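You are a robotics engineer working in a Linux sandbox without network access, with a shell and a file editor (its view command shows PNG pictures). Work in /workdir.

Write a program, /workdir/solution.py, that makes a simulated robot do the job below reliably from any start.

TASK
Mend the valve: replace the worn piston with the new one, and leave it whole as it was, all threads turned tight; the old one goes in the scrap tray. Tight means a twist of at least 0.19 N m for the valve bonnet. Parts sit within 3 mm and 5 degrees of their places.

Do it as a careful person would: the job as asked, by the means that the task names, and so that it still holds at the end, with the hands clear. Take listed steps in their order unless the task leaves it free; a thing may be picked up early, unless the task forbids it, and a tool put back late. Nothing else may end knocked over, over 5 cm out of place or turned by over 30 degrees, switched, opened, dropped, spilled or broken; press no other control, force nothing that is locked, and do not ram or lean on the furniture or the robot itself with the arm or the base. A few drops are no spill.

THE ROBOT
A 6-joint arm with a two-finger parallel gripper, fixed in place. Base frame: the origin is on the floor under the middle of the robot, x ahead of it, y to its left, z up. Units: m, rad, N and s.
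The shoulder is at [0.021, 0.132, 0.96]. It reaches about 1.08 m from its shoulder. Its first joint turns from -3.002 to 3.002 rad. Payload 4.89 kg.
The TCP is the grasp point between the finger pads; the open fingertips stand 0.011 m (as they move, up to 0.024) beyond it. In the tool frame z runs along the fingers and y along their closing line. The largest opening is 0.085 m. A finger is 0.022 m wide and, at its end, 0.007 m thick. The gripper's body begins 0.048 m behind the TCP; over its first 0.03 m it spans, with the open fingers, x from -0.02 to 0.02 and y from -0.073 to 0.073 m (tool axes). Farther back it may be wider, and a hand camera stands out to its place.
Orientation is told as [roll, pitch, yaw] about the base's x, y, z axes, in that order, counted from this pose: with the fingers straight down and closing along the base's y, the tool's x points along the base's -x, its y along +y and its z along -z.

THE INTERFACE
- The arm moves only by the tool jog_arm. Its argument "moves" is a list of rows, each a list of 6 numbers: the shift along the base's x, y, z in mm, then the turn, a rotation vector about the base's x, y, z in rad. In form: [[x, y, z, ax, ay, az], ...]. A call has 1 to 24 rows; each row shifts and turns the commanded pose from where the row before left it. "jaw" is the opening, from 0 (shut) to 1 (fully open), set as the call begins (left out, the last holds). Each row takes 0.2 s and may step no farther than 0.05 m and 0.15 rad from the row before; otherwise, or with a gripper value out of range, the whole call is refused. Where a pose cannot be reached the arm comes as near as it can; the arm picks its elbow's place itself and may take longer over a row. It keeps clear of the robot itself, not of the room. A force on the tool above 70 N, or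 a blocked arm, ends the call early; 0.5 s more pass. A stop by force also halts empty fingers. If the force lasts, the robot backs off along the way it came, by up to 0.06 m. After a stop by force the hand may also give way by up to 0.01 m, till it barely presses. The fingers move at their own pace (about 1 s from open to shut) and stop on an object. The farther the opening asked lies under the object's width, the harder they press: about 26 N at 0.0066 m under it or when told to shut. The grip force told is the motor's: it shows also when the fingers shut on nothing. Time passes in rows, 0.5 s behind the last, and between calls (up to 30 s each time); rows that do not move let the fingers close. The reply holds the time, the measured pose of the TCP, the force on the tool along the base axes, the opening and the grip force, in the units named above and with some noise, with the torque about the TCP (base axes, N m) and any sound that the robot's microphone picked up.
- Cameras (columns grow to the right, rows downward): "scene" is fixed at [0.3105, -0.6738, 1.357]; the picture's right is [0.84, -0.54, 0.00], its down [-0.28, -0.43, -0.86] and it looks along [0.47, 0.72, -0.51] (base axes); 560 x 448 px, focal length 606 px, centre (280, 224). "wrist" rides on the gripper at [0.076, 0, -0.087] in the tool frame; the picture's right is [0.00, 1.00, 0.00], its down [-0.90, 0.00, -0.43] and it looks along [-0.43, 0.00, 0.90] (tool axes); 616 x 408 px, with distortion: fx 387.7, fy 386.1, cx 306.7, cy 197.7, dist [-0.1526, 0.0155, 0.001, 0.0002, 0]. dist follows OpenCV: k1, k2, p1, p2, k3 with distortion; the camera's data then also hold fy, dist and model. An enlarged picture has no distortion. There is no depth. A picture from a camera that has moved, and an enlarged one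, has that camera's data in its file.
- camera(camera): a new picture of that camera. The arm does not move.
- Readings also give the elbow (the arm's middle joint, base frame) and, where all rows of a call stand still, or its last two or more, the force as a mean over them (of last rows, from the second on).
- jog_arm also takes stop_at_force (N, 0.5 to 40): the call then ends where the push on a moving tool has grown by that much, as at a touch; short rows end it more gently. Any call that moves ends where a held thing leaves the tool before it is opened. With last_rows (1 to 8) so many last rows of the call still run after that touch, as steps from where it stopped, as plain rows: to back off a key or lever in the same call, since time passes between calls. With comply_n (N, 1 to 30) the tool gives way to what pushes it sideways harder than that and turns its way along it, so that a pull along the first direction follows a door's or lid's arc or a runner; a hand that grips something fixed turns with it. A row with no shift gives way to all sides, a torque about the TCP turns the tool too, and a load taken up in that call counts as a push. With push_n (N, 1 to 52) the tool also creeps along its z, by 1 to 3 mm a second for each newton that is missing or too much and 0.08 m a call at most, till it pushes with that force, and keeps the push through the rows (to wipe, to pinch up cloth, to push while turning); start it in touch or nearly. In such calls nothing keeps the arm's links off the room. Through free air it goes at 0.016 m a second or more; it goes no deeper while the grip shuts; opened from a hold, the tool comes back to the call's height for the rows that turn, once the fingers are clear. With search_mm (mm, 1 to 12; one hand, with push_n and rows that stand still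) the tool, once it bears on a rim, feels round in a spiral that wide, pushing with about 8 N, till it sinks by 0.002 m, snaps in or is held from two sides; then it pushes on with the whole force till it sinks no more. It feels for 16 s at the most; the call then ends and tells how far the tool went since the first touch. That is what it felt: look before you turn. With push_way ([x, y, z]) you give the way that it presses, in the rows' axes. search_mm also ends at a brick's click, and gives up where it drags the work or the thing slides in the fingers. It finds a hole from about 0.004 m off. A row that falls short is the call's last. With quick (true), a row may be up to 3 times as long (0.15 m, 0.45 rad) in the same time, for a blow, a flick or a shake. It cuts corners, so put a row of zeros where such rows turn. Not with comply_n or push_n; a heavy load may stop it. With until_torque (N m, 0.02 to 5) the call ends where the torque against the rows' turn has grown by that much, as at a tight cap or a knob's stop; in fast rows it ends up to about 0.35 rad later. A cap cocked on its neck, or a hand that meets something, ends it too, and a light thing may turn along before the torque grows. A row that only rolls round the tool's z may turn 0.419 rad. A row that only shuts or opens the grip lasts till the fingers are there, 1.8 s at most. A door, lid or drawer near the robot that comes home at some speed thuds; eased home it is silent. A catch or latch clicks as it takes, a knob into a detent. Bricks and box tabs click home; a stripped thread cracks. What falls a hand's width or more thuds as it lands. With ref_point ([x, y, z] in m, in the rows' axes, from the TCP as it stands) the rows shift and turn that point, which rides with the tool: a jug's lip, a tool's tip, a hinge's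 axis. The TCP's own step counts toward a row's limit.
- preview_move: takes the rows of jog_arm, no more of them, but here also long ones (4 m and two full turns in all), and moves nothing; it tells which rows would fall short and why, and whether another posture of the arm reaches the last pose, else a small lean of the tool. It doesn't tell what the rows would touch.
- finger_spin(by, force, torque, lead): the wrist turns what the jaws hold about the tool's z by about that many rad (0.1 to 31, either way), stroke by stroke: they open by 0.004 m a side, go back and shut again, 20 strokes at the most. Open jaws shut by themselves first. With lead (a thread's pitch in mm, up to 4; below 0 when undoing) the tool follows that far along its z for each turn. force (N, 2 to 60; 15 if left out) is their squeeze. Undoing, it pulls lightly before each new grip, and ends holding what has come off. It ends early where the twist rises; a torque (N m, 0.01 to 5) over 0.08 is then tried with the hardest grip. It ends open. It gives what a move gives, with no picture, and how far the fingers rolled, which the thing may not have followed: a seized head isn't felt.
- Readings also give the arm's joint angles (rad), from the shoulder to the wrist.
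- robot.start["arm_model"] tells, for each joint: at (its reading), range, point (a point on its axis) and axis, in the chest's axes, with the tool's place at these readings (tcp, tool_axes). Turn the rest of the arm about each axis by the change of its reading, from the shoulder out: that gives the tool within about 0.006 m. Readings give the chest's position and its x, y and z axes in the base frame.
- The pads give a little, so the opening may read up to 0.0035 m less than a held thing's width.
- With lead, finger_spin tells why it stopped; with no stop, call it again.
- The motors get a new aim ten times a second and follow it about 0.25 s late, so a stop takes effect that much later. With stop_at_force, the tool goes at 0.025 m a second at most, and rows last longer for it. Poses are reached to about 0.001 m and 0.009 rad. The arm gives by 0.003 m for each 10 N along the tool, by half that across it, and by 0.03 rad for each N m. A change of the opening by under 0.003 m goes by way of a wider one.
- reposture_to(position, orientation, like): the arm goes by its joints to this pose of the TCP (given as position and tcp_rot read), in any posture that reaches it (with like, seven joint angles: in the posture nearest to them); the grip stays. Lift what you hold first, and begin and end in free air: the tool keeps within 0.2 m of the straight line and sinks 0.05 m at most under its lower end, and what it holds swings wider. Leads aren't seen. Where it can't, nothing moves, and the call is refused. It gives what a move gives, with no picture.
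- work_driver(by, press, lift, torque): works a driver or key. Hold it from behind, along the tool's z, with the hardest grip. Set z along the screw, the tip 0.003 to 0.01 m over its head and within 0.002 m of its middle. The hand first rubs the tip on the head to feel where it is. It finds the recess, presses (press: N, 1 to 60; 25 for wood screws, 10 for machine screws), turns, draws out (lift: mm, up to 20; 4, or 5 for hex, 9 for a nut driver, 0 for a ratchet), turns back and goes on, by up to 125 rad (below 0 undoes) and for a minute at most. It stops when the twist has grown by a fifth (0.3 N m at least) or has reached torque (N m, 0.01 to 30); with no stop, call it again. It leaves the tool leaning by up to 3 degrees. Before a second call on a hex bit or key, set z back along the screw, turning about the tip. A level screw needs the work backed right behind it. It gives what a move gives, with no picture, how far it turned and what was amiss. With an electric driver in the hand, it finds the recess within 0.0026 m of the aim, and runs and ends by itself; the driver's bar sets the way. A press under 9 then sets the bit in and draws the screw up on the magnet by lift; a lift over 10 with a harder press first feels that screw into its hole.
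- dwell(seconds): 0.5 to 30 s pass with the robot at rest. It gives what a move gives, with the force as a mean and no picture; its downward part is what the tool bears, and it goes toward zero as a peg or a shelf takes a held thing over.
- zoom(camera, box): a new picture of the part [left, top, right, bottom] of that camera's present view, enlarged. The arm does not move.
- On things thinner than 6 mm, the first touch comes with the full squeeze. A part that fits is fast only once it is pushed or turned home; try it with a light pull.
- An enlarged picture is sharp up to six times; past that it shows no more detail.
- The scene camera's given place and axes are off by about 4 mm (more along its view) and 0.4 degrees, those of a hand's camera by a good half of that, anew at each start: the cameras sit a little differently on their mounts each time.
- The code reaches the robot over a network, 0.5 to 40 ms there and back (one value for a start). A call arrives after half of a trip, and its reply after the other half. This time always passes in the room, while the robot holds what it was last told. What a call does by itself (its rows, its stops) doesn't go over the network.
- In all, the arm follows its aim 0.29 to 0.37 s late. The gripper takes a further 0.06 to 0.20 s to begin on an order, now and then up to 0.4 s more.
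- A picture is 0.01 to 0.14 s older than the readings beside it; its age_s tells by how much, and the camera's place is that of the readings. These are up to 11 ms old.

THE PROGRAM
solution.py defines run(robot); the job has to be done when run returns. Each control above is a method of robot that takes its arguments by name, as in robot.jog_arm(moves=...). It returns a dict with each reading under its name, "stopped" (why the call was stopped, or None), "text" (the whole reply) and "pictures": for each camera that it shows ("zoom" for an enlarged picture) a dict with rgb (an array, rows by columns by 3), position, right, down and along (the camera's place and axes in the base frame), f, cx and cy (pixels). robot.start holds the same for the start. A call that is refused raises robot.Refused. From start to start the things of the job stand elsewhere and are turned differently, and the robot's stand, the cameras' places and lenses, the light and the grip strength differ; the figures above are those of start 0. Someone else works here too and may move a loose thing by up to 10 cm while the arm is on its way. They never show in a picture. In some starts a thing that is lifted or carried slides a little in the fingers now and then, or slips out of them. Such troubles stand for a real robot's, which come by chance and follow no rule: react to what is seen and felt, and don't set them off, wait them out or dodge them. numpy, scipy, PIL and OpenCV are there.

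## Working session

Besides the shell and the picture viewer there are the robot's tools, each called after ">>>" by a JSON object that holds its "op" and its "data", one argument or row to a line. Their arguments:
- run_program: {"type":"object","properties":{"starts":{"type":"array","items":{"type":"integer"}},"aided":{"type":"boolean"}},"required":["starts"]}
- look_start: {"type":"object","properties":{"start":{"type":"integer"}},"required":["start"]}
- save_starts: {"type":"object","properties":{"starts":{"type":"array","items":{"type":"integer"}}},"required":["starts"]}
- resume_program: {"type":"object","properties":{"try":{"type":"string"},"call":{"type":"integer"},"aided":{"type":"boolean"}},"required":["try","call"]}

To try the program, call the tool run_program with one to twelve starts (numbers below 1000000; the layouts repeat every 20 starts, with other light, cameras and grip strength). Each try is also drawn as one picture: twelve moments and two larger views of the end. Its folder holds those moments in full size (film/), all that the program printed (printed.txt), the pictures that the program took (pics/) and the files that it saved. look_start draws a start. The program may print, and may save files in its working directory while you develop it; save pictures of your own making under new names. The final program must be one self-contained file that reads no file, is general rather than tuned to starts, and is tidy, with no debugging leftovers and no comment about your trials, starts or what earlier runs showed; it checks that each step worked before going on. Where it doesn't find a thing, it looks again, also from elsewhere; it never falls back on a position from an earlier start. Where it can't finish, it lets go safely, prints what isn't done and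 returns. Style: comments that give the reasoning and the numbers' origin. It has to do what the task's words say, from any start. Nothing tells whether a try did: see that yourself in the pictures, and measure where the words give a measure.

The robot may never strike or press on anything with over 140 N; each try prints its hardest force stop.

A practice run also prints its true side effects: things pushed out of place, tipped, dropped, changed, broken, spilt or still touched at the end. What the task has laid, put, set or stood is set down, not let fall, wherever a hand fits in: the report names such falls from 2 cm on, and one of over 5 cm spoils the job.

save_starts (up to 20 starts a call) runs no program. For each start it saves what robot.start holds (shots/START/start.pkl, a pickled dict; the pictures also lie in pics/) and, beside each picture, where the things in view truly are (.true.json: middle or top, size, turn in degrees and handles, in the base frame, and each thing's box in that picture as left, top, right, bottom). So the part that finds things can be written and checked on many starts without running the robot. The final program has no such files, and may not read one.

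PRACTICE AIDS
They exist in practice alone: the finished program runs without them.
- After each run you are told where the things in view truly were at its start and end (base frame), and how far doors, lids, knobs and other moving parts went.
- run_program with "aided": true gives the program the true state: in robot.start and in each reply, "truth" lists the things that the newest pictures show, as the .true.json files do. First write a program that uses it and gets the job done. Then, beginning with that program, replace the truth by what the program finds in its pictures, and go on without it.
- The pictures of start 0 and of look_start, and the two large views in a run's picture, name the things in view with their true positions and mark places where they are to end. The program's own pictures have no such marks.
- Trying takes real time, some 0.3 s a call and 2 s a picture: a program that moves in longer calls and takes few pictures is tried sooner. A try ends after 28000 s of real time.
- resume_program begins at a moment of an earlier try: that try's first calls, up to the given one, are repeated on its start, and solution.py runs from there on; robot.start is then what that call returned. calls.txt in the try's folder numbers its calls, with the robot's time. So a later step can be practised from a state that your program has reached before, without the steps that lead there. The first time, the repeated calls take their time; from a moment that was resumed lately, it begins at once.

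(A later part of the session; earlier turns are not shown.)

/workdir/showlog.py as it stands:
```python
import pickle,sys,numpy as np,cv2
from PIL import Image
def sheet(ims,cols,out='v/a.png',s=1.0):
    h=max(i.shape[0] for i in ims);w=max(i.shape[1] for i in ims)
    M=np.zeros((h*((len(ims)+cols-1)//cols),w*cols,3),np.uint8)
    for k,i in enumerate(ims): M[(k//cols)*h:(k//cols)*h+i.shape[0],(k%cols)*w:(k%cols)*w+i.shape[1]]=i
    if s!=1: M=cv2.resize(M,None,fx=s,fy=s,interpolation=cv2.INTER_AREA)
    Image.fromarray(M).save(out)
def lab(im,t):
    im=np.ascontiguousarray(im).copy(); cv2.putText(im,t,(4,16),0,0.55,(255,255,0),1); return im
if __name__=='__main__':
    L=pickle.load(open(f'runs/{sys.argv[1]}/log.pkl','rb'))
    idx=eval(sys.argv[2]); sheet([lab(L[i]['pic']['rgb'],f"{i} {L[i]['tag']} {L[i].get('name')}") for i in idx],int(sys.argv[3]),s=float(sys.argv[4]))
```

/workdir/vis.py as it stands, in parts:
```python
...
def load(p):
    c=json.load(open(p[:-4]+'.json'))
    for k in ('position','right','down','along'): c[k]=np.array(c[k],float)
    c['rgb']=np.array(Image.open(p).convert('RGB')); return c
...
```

View /workdir/v/b.png

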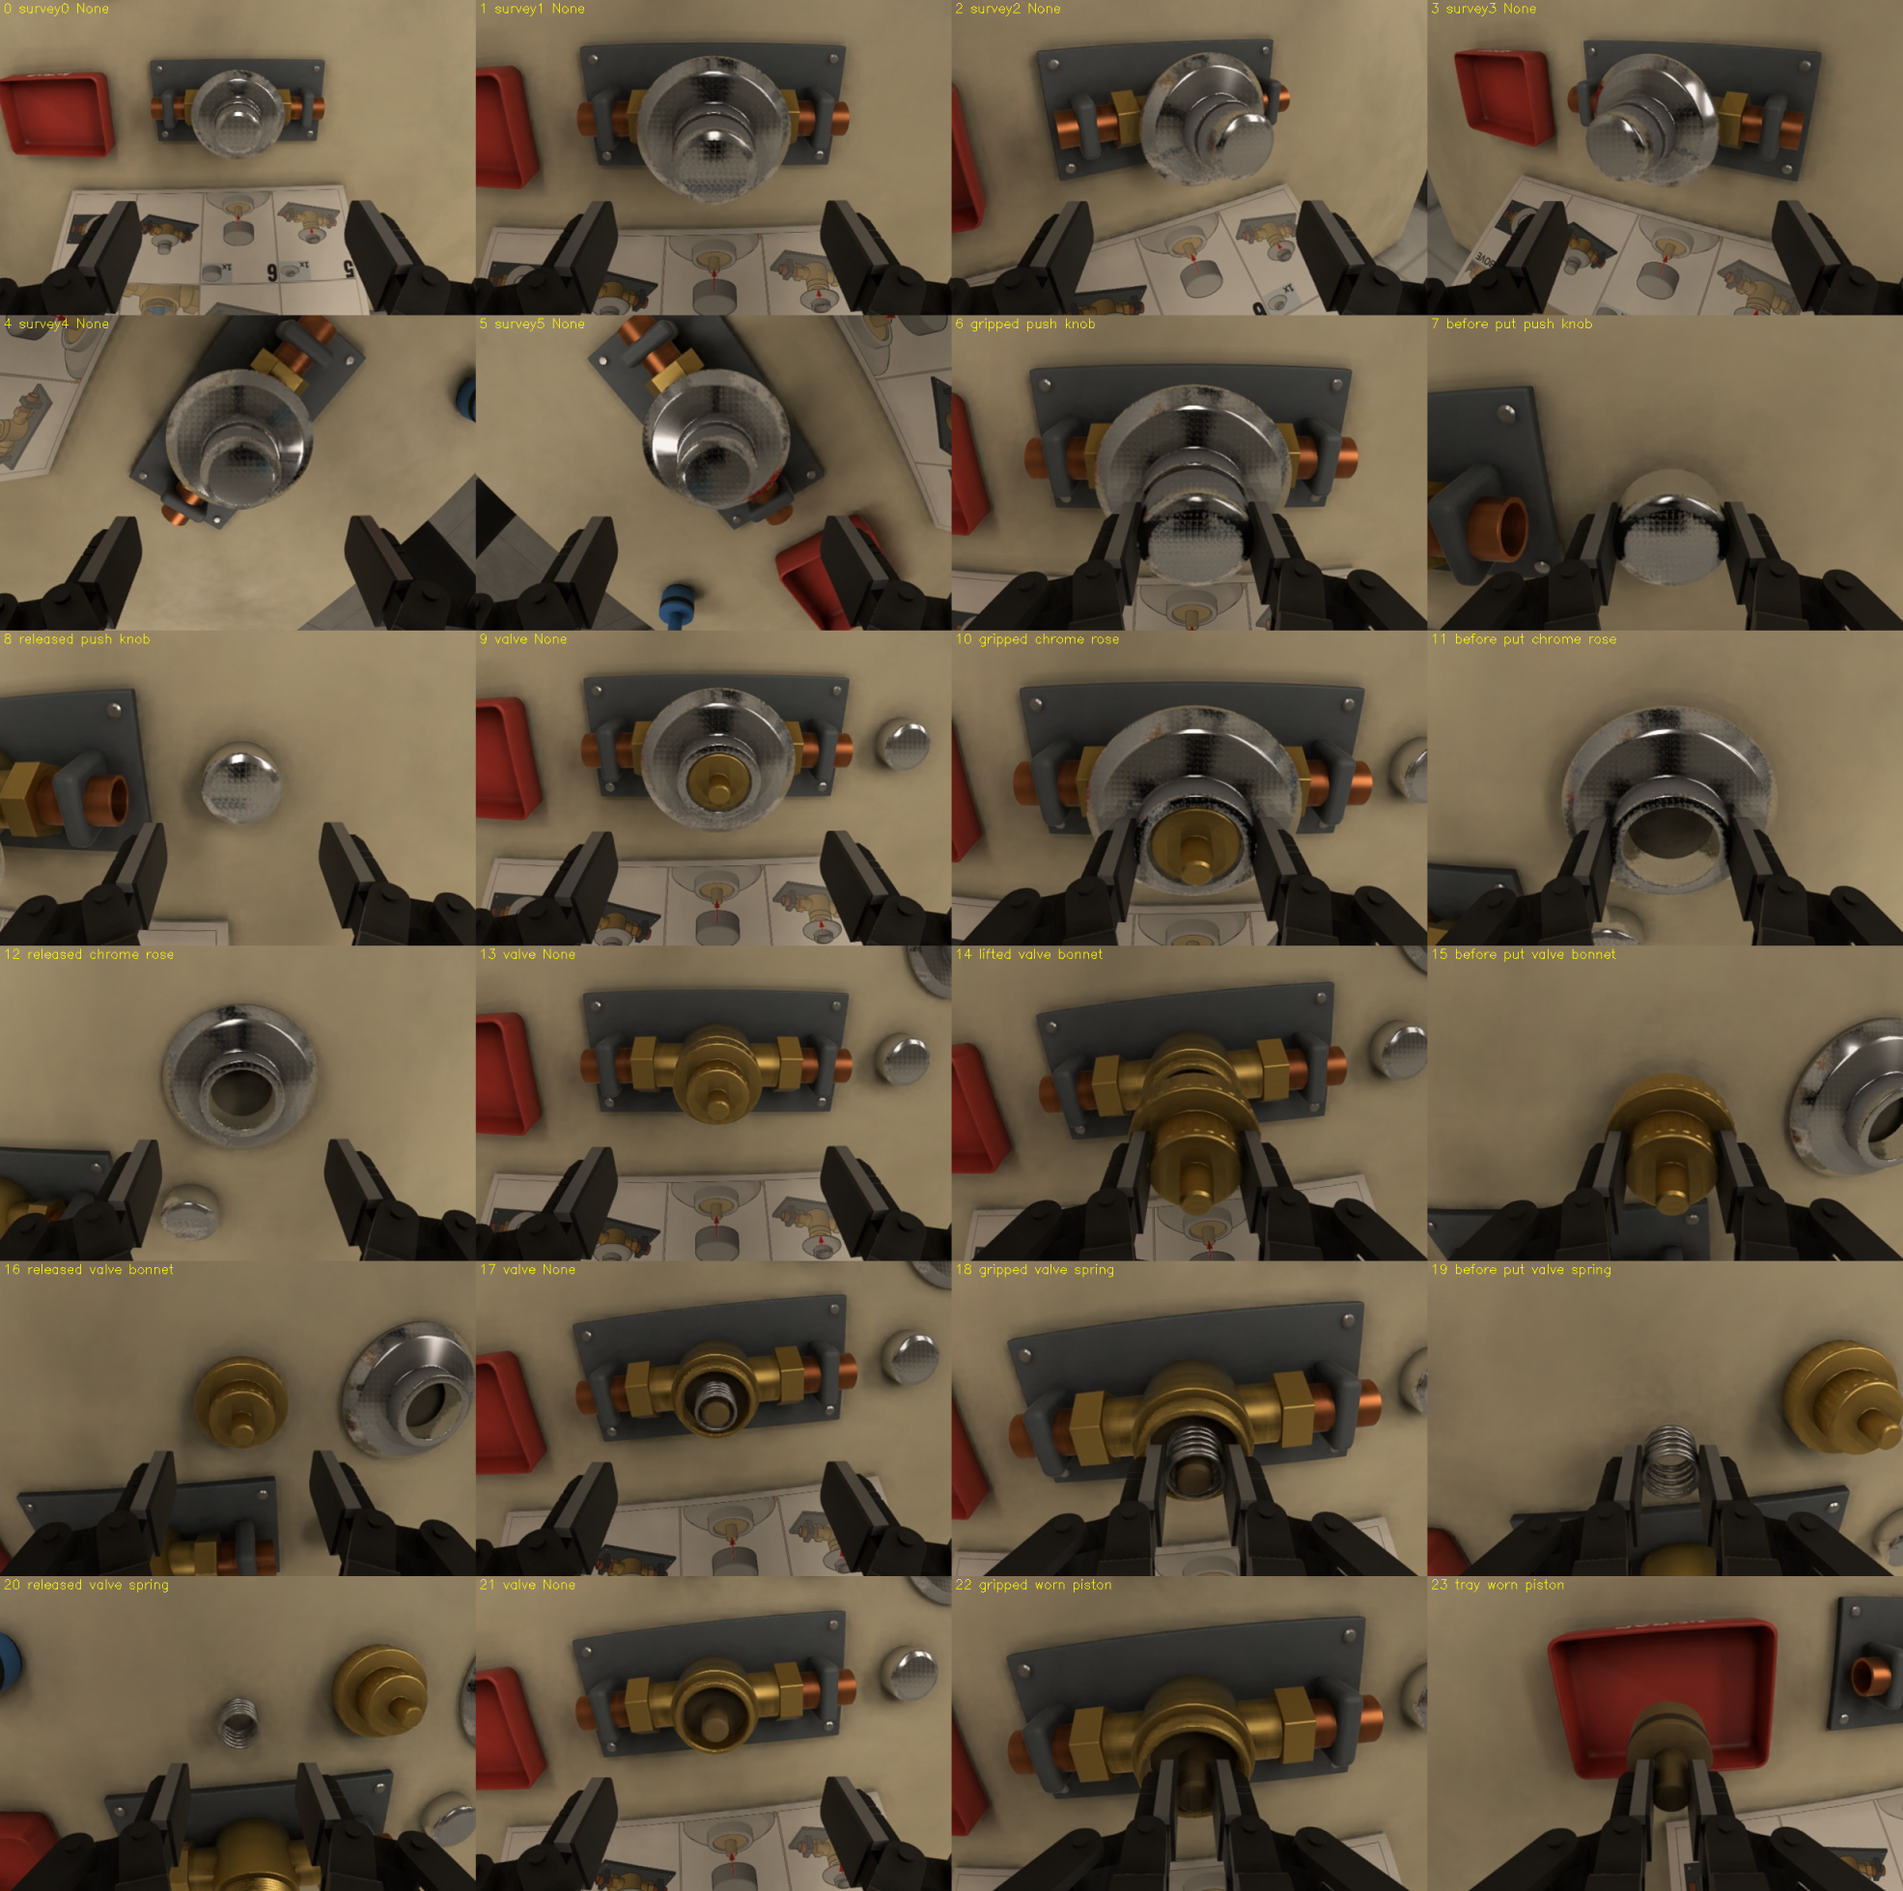

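View /workdir/v/a.png

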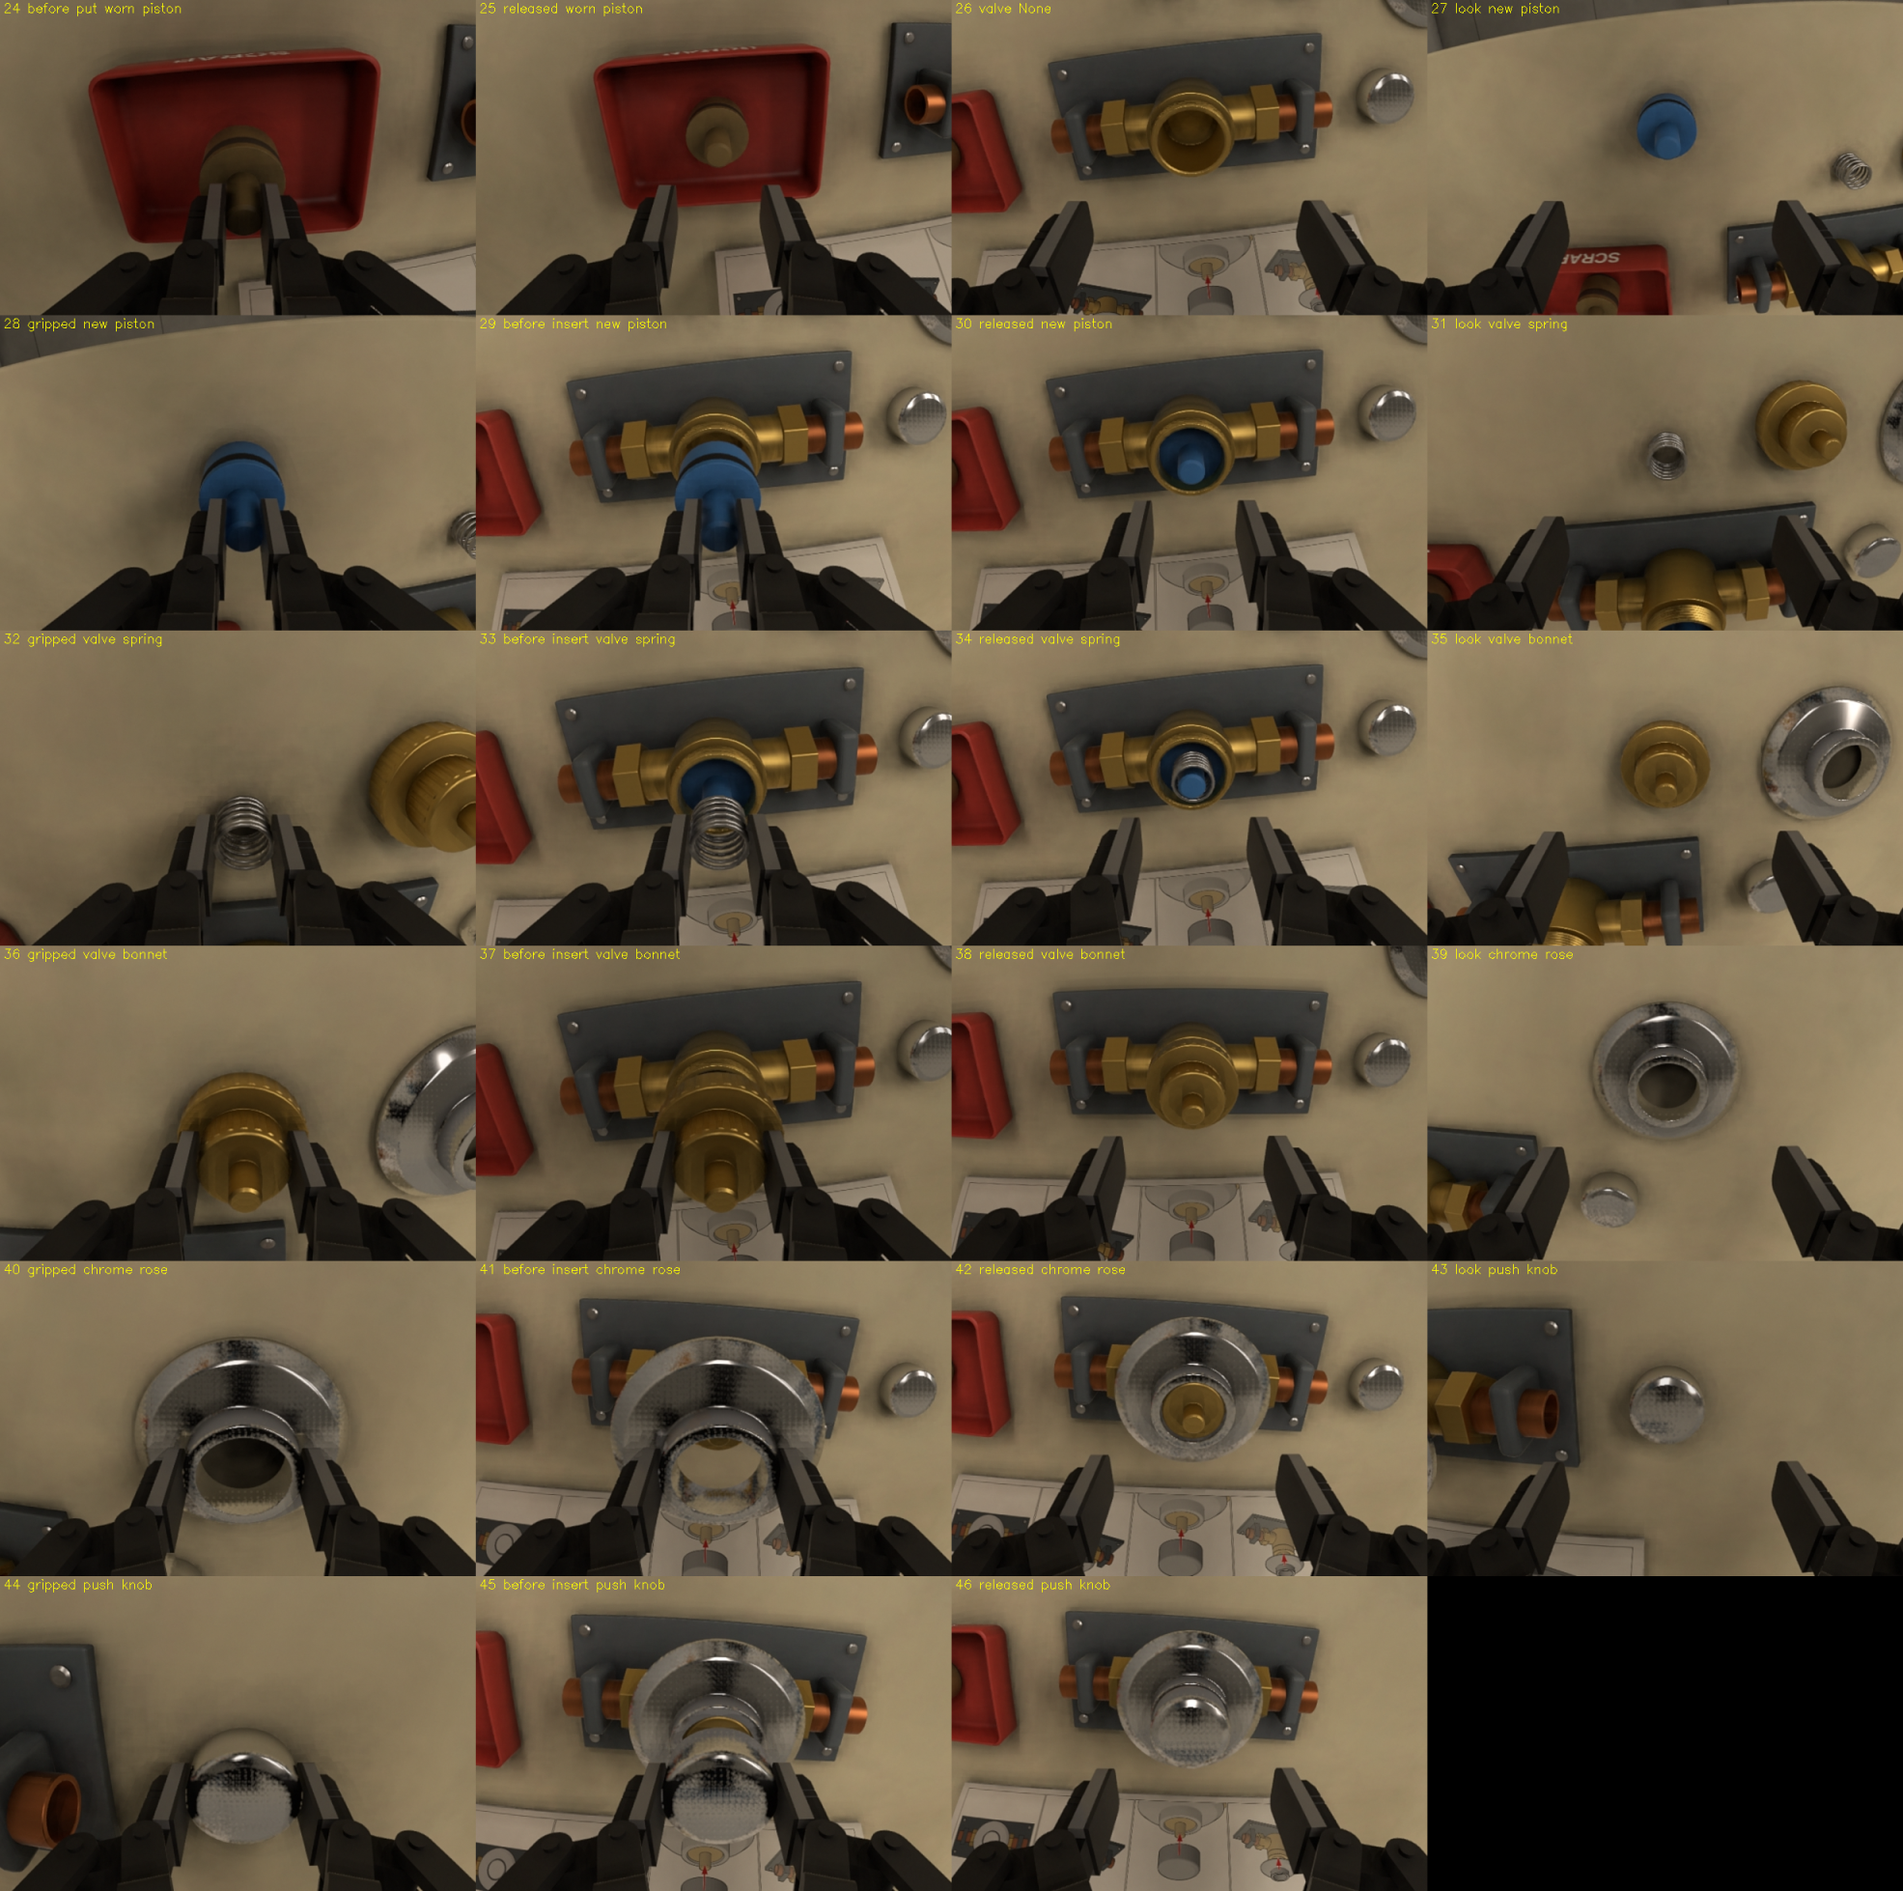

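```bash
cd /workdir && cat > t1.py <<'E'
import pickle,glob,numpy as np
from showlog import sheet,lab
ims=[]
for r in ['010_start1','011_start9','011_start11','011_start15']:
    L=pickle.load(open(f'runs/{r}/log.pkl','rb'))
    print(r,[(l['tag'],l['name'],l['last']['t']) for l in L[-5:]])
    for l in L[-3:]: ims.append(lab(l['pic']['rgb'],r+l['tag']))
    print(L[-1]['truth'])
sheet(ims,3,s=0.9)
E
python t1.py; for r in 010_start1 011_start9 011_start11 011_start15; do tail -n 8 runs/$r/printed.txt | cut -c1-260; done; grep -h "foot-tcp" runs/01*/printed.txt | grep "before" | awk '{$1=$1};1' | sed 's/ t [0-9.]*$//' | grep -v "tilt 0$"
```

```text
010_start1 [('valve', None, 53.6), ('lifted', 'valve bonnet', 98.4), ('lost0', None, 100.8), ('lost1', None, 104.1), ('lost2', None, 104.1)]
[{'name': 'new piston', 'centre': [0.73, -0.154, 0.771], 'size': [0.042, 0.042, 0.062], 'yaw': 53.0, 'tilt': 0, 'foot_top_z': [0.74, 0.802]}, {'name': 'valve spring', 'centre': [0.84, 0.0, 0.813], 'size': [0.026, 0.026, 0.026], 'yaw': -90.0, 'tilt': 0, 'foot_top_z': [0.8, 0.826]}, {'name': 'chrome rose', 'centre': [0.73, 0.211, 0.754], 'size': [0.104, 0.104, 0.029], 'yaw': -90.0, 'tilt': 0, 'foot_top_z': [0.74, 0.769]}, {'name': 'valve bonnet', 'centre': [0.758, 0.123, 0.76], 'size': [0.059, 0.059, 0.05], 'yaw': 89.0, 'tilt': 122, 'foot_top_z': [0.712, 0.808]}, {'name': 'push knob', 'centre': [0.839, 0.17, 0.752], 'size': [0.046, 0.046, 0.024], 'yaw': -90.0, 'tilt': 0, 'foot_top_z': [0.74, 0.763]}, {'name': 'worn piston', 'centre': [0.84, 0.0, 0.797], 'size': [0.042, 0.042, 0.062], 'yaw': -90.0, 'tilt': 0, 'foot_top_z': [0.766, 0.828]}, {'name': 'scrap', 'top': [0.906, -0.233, 0.744], 'size': [0.144, 0.104], 'yaw': -79.0}, {'name': 'scrap tray', 'centre': [0.906, -0.233, 0.757], 'size':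 [0.15, 0.11, 0.035], 'yaw': -79.0, 'tilt': 0, 'foot_top_z': [0.74, 0.775]}, {'name': 'valve leaflet', 'centre': [1.138, -0.066, 0.873], 'size': [0.42, 0.193, 0.265], 'yaw': -87.0, 'tilt': 0, 'foot_top_z': [0.74, 1.005]}]
011_start9 [('valve', None, 126.5), ('gripped', 'worn piston', 132.2), ('lost0', None, 133.9), ('lost1', None, 137.3), ('lost2', None, 137.3)]
[{'name': 'new piston', 'centre': [0.659, -0.201, 0.771], 'size': [0.042, 0.042, 0.062], 'yaw': -56.0, 'tilt': 0, 'foot_top_z': [0.74, 0.802]}, {'name': 'valve spring', 'centre': [0.729, -0.049, 0.753], 'size': [0.026, 0.026, 0.026], 'yaw': -90.0, 'tilt': 0, 'foot_top_z': [0.74, 0.766]}, {'name': 'chrome rose', 'centre': [0.73, 0.159, 0.754], 'size': [0.104, 0.104, 0.029], 'yaw': -90.0, 'tilt': 0, 'foot_top_z': [0.74, 0.769]}, {'name': 'valve bonnet', 'centre': [0.72, 0.041, 0.765], 'size': [0.059, 0.059, 0.05], 'yaw': -27.0, 'tilt': 0, 'foot_top_z': [0.74, 0.79]}, {'name': 'push knob', 'centre': [0.839, 0.12, 0.752], 'size': [0.046, 0.046, 0.024], 'yaw': -90.0, 'tilt': 0, 'foot_top_z': [0.74, 0.763]}, {'name': 'worn piston', 'centre': [0.84, -0.05, 0.797], 'size': [0.042, 0.042, 0.062], 'yaw': -90.0, 'tilt': 0, 'foot_top_z': [0.766, 0.828]}, {'name': 'scrap', 'top': [0.854, -0.364, 0.744], 'size': [0.144, 0.104], 'yaw': -79.0}, {'name': 'valve leaflet', 'centre': [1.061, 0.057, 0.873], 'size': [0.42, 0.193, 0.265], 'yaw': -97.0, 'tilt': 0, 'foot_top_z': [0.74, 1.005]}, {'name': 'scrap tray', 'centre': [0.854, -0.364, 0.757], 'size': [0.15, 0.11, 0.035], 'yaw': -79.0, 'tilt': 0, 'foot_top_z': [0.74, 0.775]}]
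011_start11 [('survey5', None, 14.3), ('gripped', 'push knob', 21.4), ('lost0', None, 26.1), ('lost1', None, 29.4), ('lost2', None, 29.4)]
[{'name': 'new piston', 'centre': [0.698, -0.111, 0.771], 'size': [0.042, 0.042, 0.062], 'yaw': 175.0, 'tilt': 0, 'foot_top_z': [0.74, 0.802]}, {'name': 'chrome rose', 'centre': [0.79, 0.05, 0.821], 'size': [0.104, 0.104, 0.029], 'yaw': -90.0, 'tilt': 0, 'foot_top_z': [0.806, 0.835]}, {'name': 'valve bonnet', 'centre': [0.79, 0.05, 0.825], 'size': [0.059, 0.059, 0.05], 'yaw': -90.0, 'tilt': 0, 'foot_top_z': [0.8, 0.85]}, {'name': 'push knob', 'centre': [0.765, 0.381, 0.752], 'size': [0.046, 0.046, 0.024], 'yaw': 116.0, 'tilt': 0, 'foot_top_z': [0.74, 0.763]}, {'name': 'scrap', 'top': [0.87, -0.251, 0.744], 'size': [0.144, 0.104], 'yaw': 40.0}, {'name': 'valve leaflet', 'centre': [1.019, 0.165, 0.873], 'size': [0.42, 0.193, 0.265], 'yaw': -74.0, 'tilt': 0, 'foot_top_z': [0.74, 1.005]}]
011_start15 [('survey5', None, 16.3), ('gripped', 'push knob', 23.6), ('lost0', None, 28.5), ('lost1', None, 31.8), ('lost2', None, 31.8)]
[{'name': 'new piston', 'centre': [0.667, -0.109, 0.771], 'size': [0.042, 0.042, 0.062], 'yaw': -19.0, 'tilt': 0, 'foot_top_z': [0.74, 0.802]}, {'name': 'chrome rose', 'centre': [0.79, 0.05, 0.821], 'size': [0.104, 0.104, 0.029], 'yaw': -90.0, 'tilt': 0, 'foot_top_z': [0.806, 0.835]}, {'name': 'valve bonnet', 'centre': [0.79, 0.05, 0.825], 'size': [0.059, 0.059, 0.05], 'yaw': -90.0, 'tilt': 0, 'foot_top_z': [0.8, 0.85]}, {'name': 'push knob', 'centre': [0.678, 0.309, 0.752], 'size': [0.046, 0.046, 0.024], 'yaw': -107.0, 'tilt': 180, 'foot_top_z': [0.74, 0.763]}, {'name': 'scrap', 'top': [0.779, -0.209, 0.744], 'size': [0.144, 0.104], 'yaw': -91.0}, {'name': 'valve leaflet', 'centre': [1.058, 0.072, 0.873], 'size': [0.42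, 0.193, 0.265], 'yaw': -85.0, 'tilt': 0, 'foot_top_z': [0.74, 1.005]}]
undo t 94.0 p [0.8399, -0.0005, 0.8451] [0.0, 0.0, 2.85] F [-0.6, -0.5, -1.8] T [0.02, -0.06, -0.03] o 0.0381 g 29.4
pull t 95.3 p [0.8392, 0.0004, 0.854] [0.0, 0.0, 2.848] F [-0.9, 0.1, -1.7] T [-0.01, 0.02, 0.04] o 0.0381 g 29.3
   lifted valve bonnet foot-tcp [ 0.4  0.  -0.8] tilt 0 t 98.4
  !! ['heard: thud', 'stopped in row 9: the held thing left the tool; the commanded pose is now the measured one'] keys ["joints allow a turn about the tool's z of", 'heard', 'stopped in row 9'] t 100.8 p [0.7212, 0.0904, 0.8377] [0.004, -0.002, -0.004] F [0.5
LOST valve bonnet t 100.8 p [0.7212, 0.0904, 0.8377] [0.004, -0.002, -0.004] F [0.5, 0.2, -0.3] T [0.01, 0.11, 0.01] o 0.0001 g 24.3
LOST valve bonnet
  MOVED lost0 {'name': 'valve bonnet', 'centre': [0.84, 0.0, 0.863], 'size': [0.059, 0.059, 0.05], 'yaw': -22.0, 'tilt': 0, 'foot_top_z': [0.838, 0.888]} {'name': 'valve bonnet', 'centre': [0.758, 0.125, 0.76], 'size': [0.059, 0.059, 0.05], 'yaw': 89.0, 'tilt'
[{'name': 'valve bonnet', 'centre': [0.758, 0.123, 0.76], 'size': [0.059, 0.059, 0.05], 'yaw': 89.0, 'tilt': 122, 'foot_top_z': [0.712, 0.808]}]
   before put valve spring foot-tcp [-0.1 -0.2 -0.1] tilt 0 t 118.8
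put 0.0001 t 121.9 p [0.7293, -0.0494, 0.7771] [0.004, 0.004, -0.028] F [0.1, 0.1, 0.5] T [0.02, -0.03, -0.01] o 0.0254 g 31.4
   released valve spring foot-tcp [ -1.5   2.4 -59.9] tilt 0 t 124.4
grip worn piston t 132.2 p [0.8397, -0.0503, 0.8374] [0.004, 0.005, -0.028] F [0.4, 0.5, 0.0] T [0.02, -0.01, 0.01] o 0.0161 g 30.9
   gripped worn piston foot-tcp [ 0.3  0.3 -0.4] tilt 0 t 132.2
LOST worn piston t 133.9 p [0.8398, -0.0516, 0.8881] [0.004, 0.005, -0.028] F [0.3, -0.2, -0.1] T [-0.03, 0.01, 0.0] o 0.0001 g 13.1
LOST worn piston
[{'name': 'worn piston', 'centre': [0.84, -0.05, 0.797], 'size': [0.042, 0.042, 0.062], 'yaw': -90.0, 'tilt': 0, 'foot_top_z': [0.766, 0.828]}]
grip push knob t 21.4 p [0.7901, 0.0499, 0.8616] [-0.004, -0.002, 0.002] F [-1.4, -0.1, 0.0] T [-0.04, -0.01, 0.0] o 0.0459 g 30.4
   gripped push knob foot-tcp [-0.1  0.1 -0.1] tilt 0 t 21.4
  !! ['heard: pop'] keys ["joints allow a turn about the tool's z of", 'heard'] t 22.8 p [0.7908, 0.0504, 0.8727] [-0.005, 0.001, 0.002] F [-2.1, -1.5, -0.9] T [-0.03, 0.09, 0.02] o 0.0459 g 30.0
  !! ['heard: thud', 'stopped in row 9: the held thing left the tool; the commanded pose is now the measured one'] keys ["joints allow a turn about the tool's z of", 'heard', 'stopped in row 9'] t 26.1 p [0.7918, 0.2205, 0.8195] [-0.002, 0.005, 0.002] F [0.7, 
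LOST push knob t 26.1 p [0.7918, 0.2205, 0.8195] [-0.002, 0.005, 0.002] F [0.7, 0.6, -0.3] T [-0.02, 0.05, -0.05] o 0.0 g 24.3
LOST push knob
  MOVED lost0 {'name': 'push knob', 'centre': [0.79, 0.05, 0.848], 'size': [0.046, 0.046, 0.024], 'yaw': -90.0, 'tilt': 0, 'foot_top_z': [0.836, 0.86]} {'name': 'push knob', 'centre': [0.765, 0.38, 0.754], 'size': [0.046, 0.046, 0.024], 'yaw': 115.0, 'tilt': 3
[{'name': 'push knob', 'centre': [0.765, 0.381, 0.752], 'size': [0.046, 0.046, 0.024], 'yaw': 116.0, 'tilt': 0, 'foot_top_z': [0.74, 0.763]}]
   gripped push knob foot-tcp [ 0.   0.2 -0.9] tilt 0 t 23.6
  !! ['heard: pop'] keys ["joints allow a turn about the tool's z of", 'heard'] t 25.1 p [0.7903, 0.0497, 0.8739] [0.0, 0.0, 0.002] F [-0.3, -0.9, -0.4] T [0.03, 0.01, 0.0] o 0.046 g 41.7
  !! ['heard: thud', 'stopped in row 9: the held thing left the tool; the commanded pose is now the measured one'] keys ["joints allow a turn about the tool's z of", 'heard', 'stopped in row 9'] t 28.5 p [0.789, 0.2208, 0.8122] [-0.002, -0.002, 0.004] F [0.6, 
LOST push knob t 28.5 p [0.789, 0.2208, 0.8122] [-0.002, -0.002, 0.004] F [0.6, -0.7, -0.5] T [0.0, 0.04, -0.03] o 0.0 g 29.5
LOST push knob
  MOVED lost0 {'name': 'push knob', 'centre': [0.79, 0.05, 0.848], 'size': [0.046, 0.046, 0.024], 'yaw': -90.0, 'tilt': 0, 'foot_top_z': [0.836, 0.86]} {'name': 'push knob', 'centre': [0.714, 0.302, 0.764], 'size': [0.046, 0.046, 0.024], 'yaw': -113.0, 'tilt':
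  MOVED lost1 {'name': 'push knob', 'centre': [0.714, 0.302, 0.764], 'size': [0.046, 0.046, 0.024], 'yaw': -113.0, 'tilt': 113, 'foot_top_z': [0.735, 0.794]} {'name': 'push knob', 'centre': [0.678, 0.309, 0.752], 'size': [0.046, 0.046, 0.024], 'yaw': -107.0, '
[{'name': 'push knob', 'centre': [0.678, 0.309, 0.752], 'size': [0.046, 0.046, 0.024], 'yaw': -107.0, 'tilt': 180, 'foot_top_z': [0.74, 0.763]}]
before put worn piston foot-tcp [-0.7 0.1 -0.3] tilt 1
before insert new piston foot-tcp [ 0.4 0. -0.1] tilt 1
before insert new piston foot-tcp [-0.5 1. 1.8] tilt 1
before put worn piston foot-tcp [ 0.1 -0.6 -0.2] tilt 1
before insert new piston foot-tcp [-0.6 -0.1 0.8] tilt 1
```

View /workdir/v/a.png

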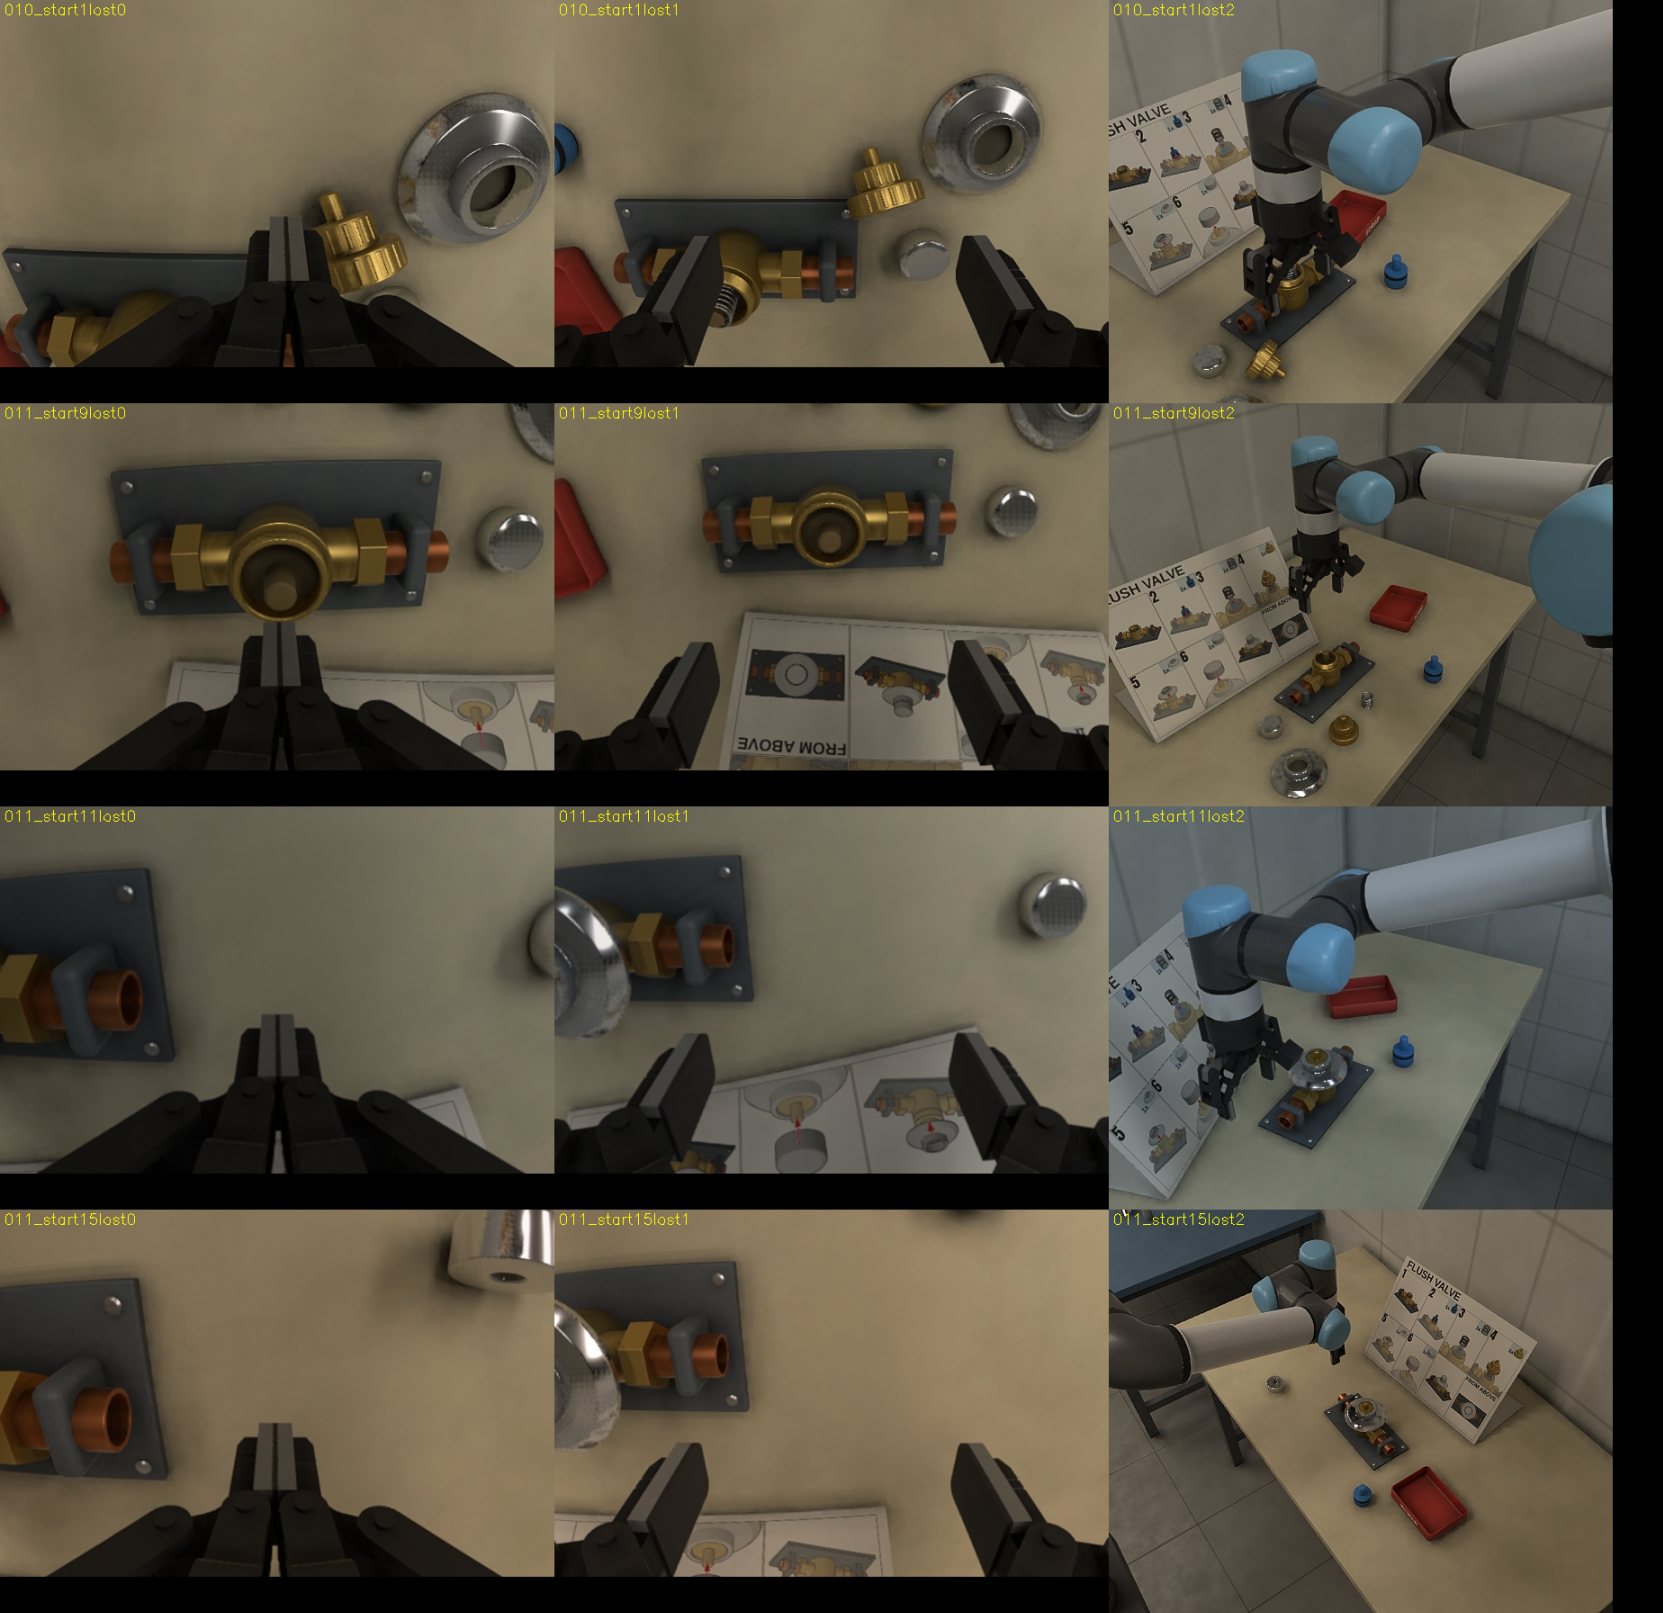

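```bash
cd /workdir && cat > data.py <<'E'
import pickle,glob,numpy as np
RUNS=sorted(glob.glob('runs/010_*')+glob.glob('runs/011_*'),key=lambda s:int(s.split('start')[1]))
def log(r): return pickle.load(open(r+'/log.pkl','rb'))
def tru(l,name):
    t=[t for t in l['truth'] if t['name']==name]; return t[0] if t else None
E
cat > t1.py <<'E'
from data import *
import cv2
from showlog import sheet,lab
ims=[]
for r in ['runs/011_start4','runs/011_start7','runs/011_start13','runs/011_start14']:
    L=log(r)
    l=[l for l in L if l['tag']=='released' and l['name']=='valve spring'][0]
    im=l['pic']['rgb']; I=np.log(cv2.GaussianBlur(im.astype(np.float32),(0,0),1.0)+4)
    a=I[...,0]-I[...,1]; b=I[...,2]-I[...,1]
    a0,b0=np.median(a[:200]),np.median(b[:200]); print(r,a0,b0,np.median(im[:200],axis=(0,1)))
    ims+=[np.clip(im*1.5,0,255).astype(np.uint8)]+[cv2.applyColorMap(np.clip(128+x*500,0,255).astype(np.uint8),cv2.COLORMAP_TURBO)[...,::-1] for x in (a-a0,b-b0)]
sheet(ims,3,s=1)
E
python t1.py
```

```text
runs/011_start4 0.029176712 -0.20520544 [118. 114.  92.]
runs/011_start7 0.14015222 -0.2714455 [97. 84. 64.]
runs/011_start13 0.050817013 -0.23171234 [109. 103.  81.]
runs/011_start14 0.042522907 -0.1443665 [111. 106.  91.]
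```

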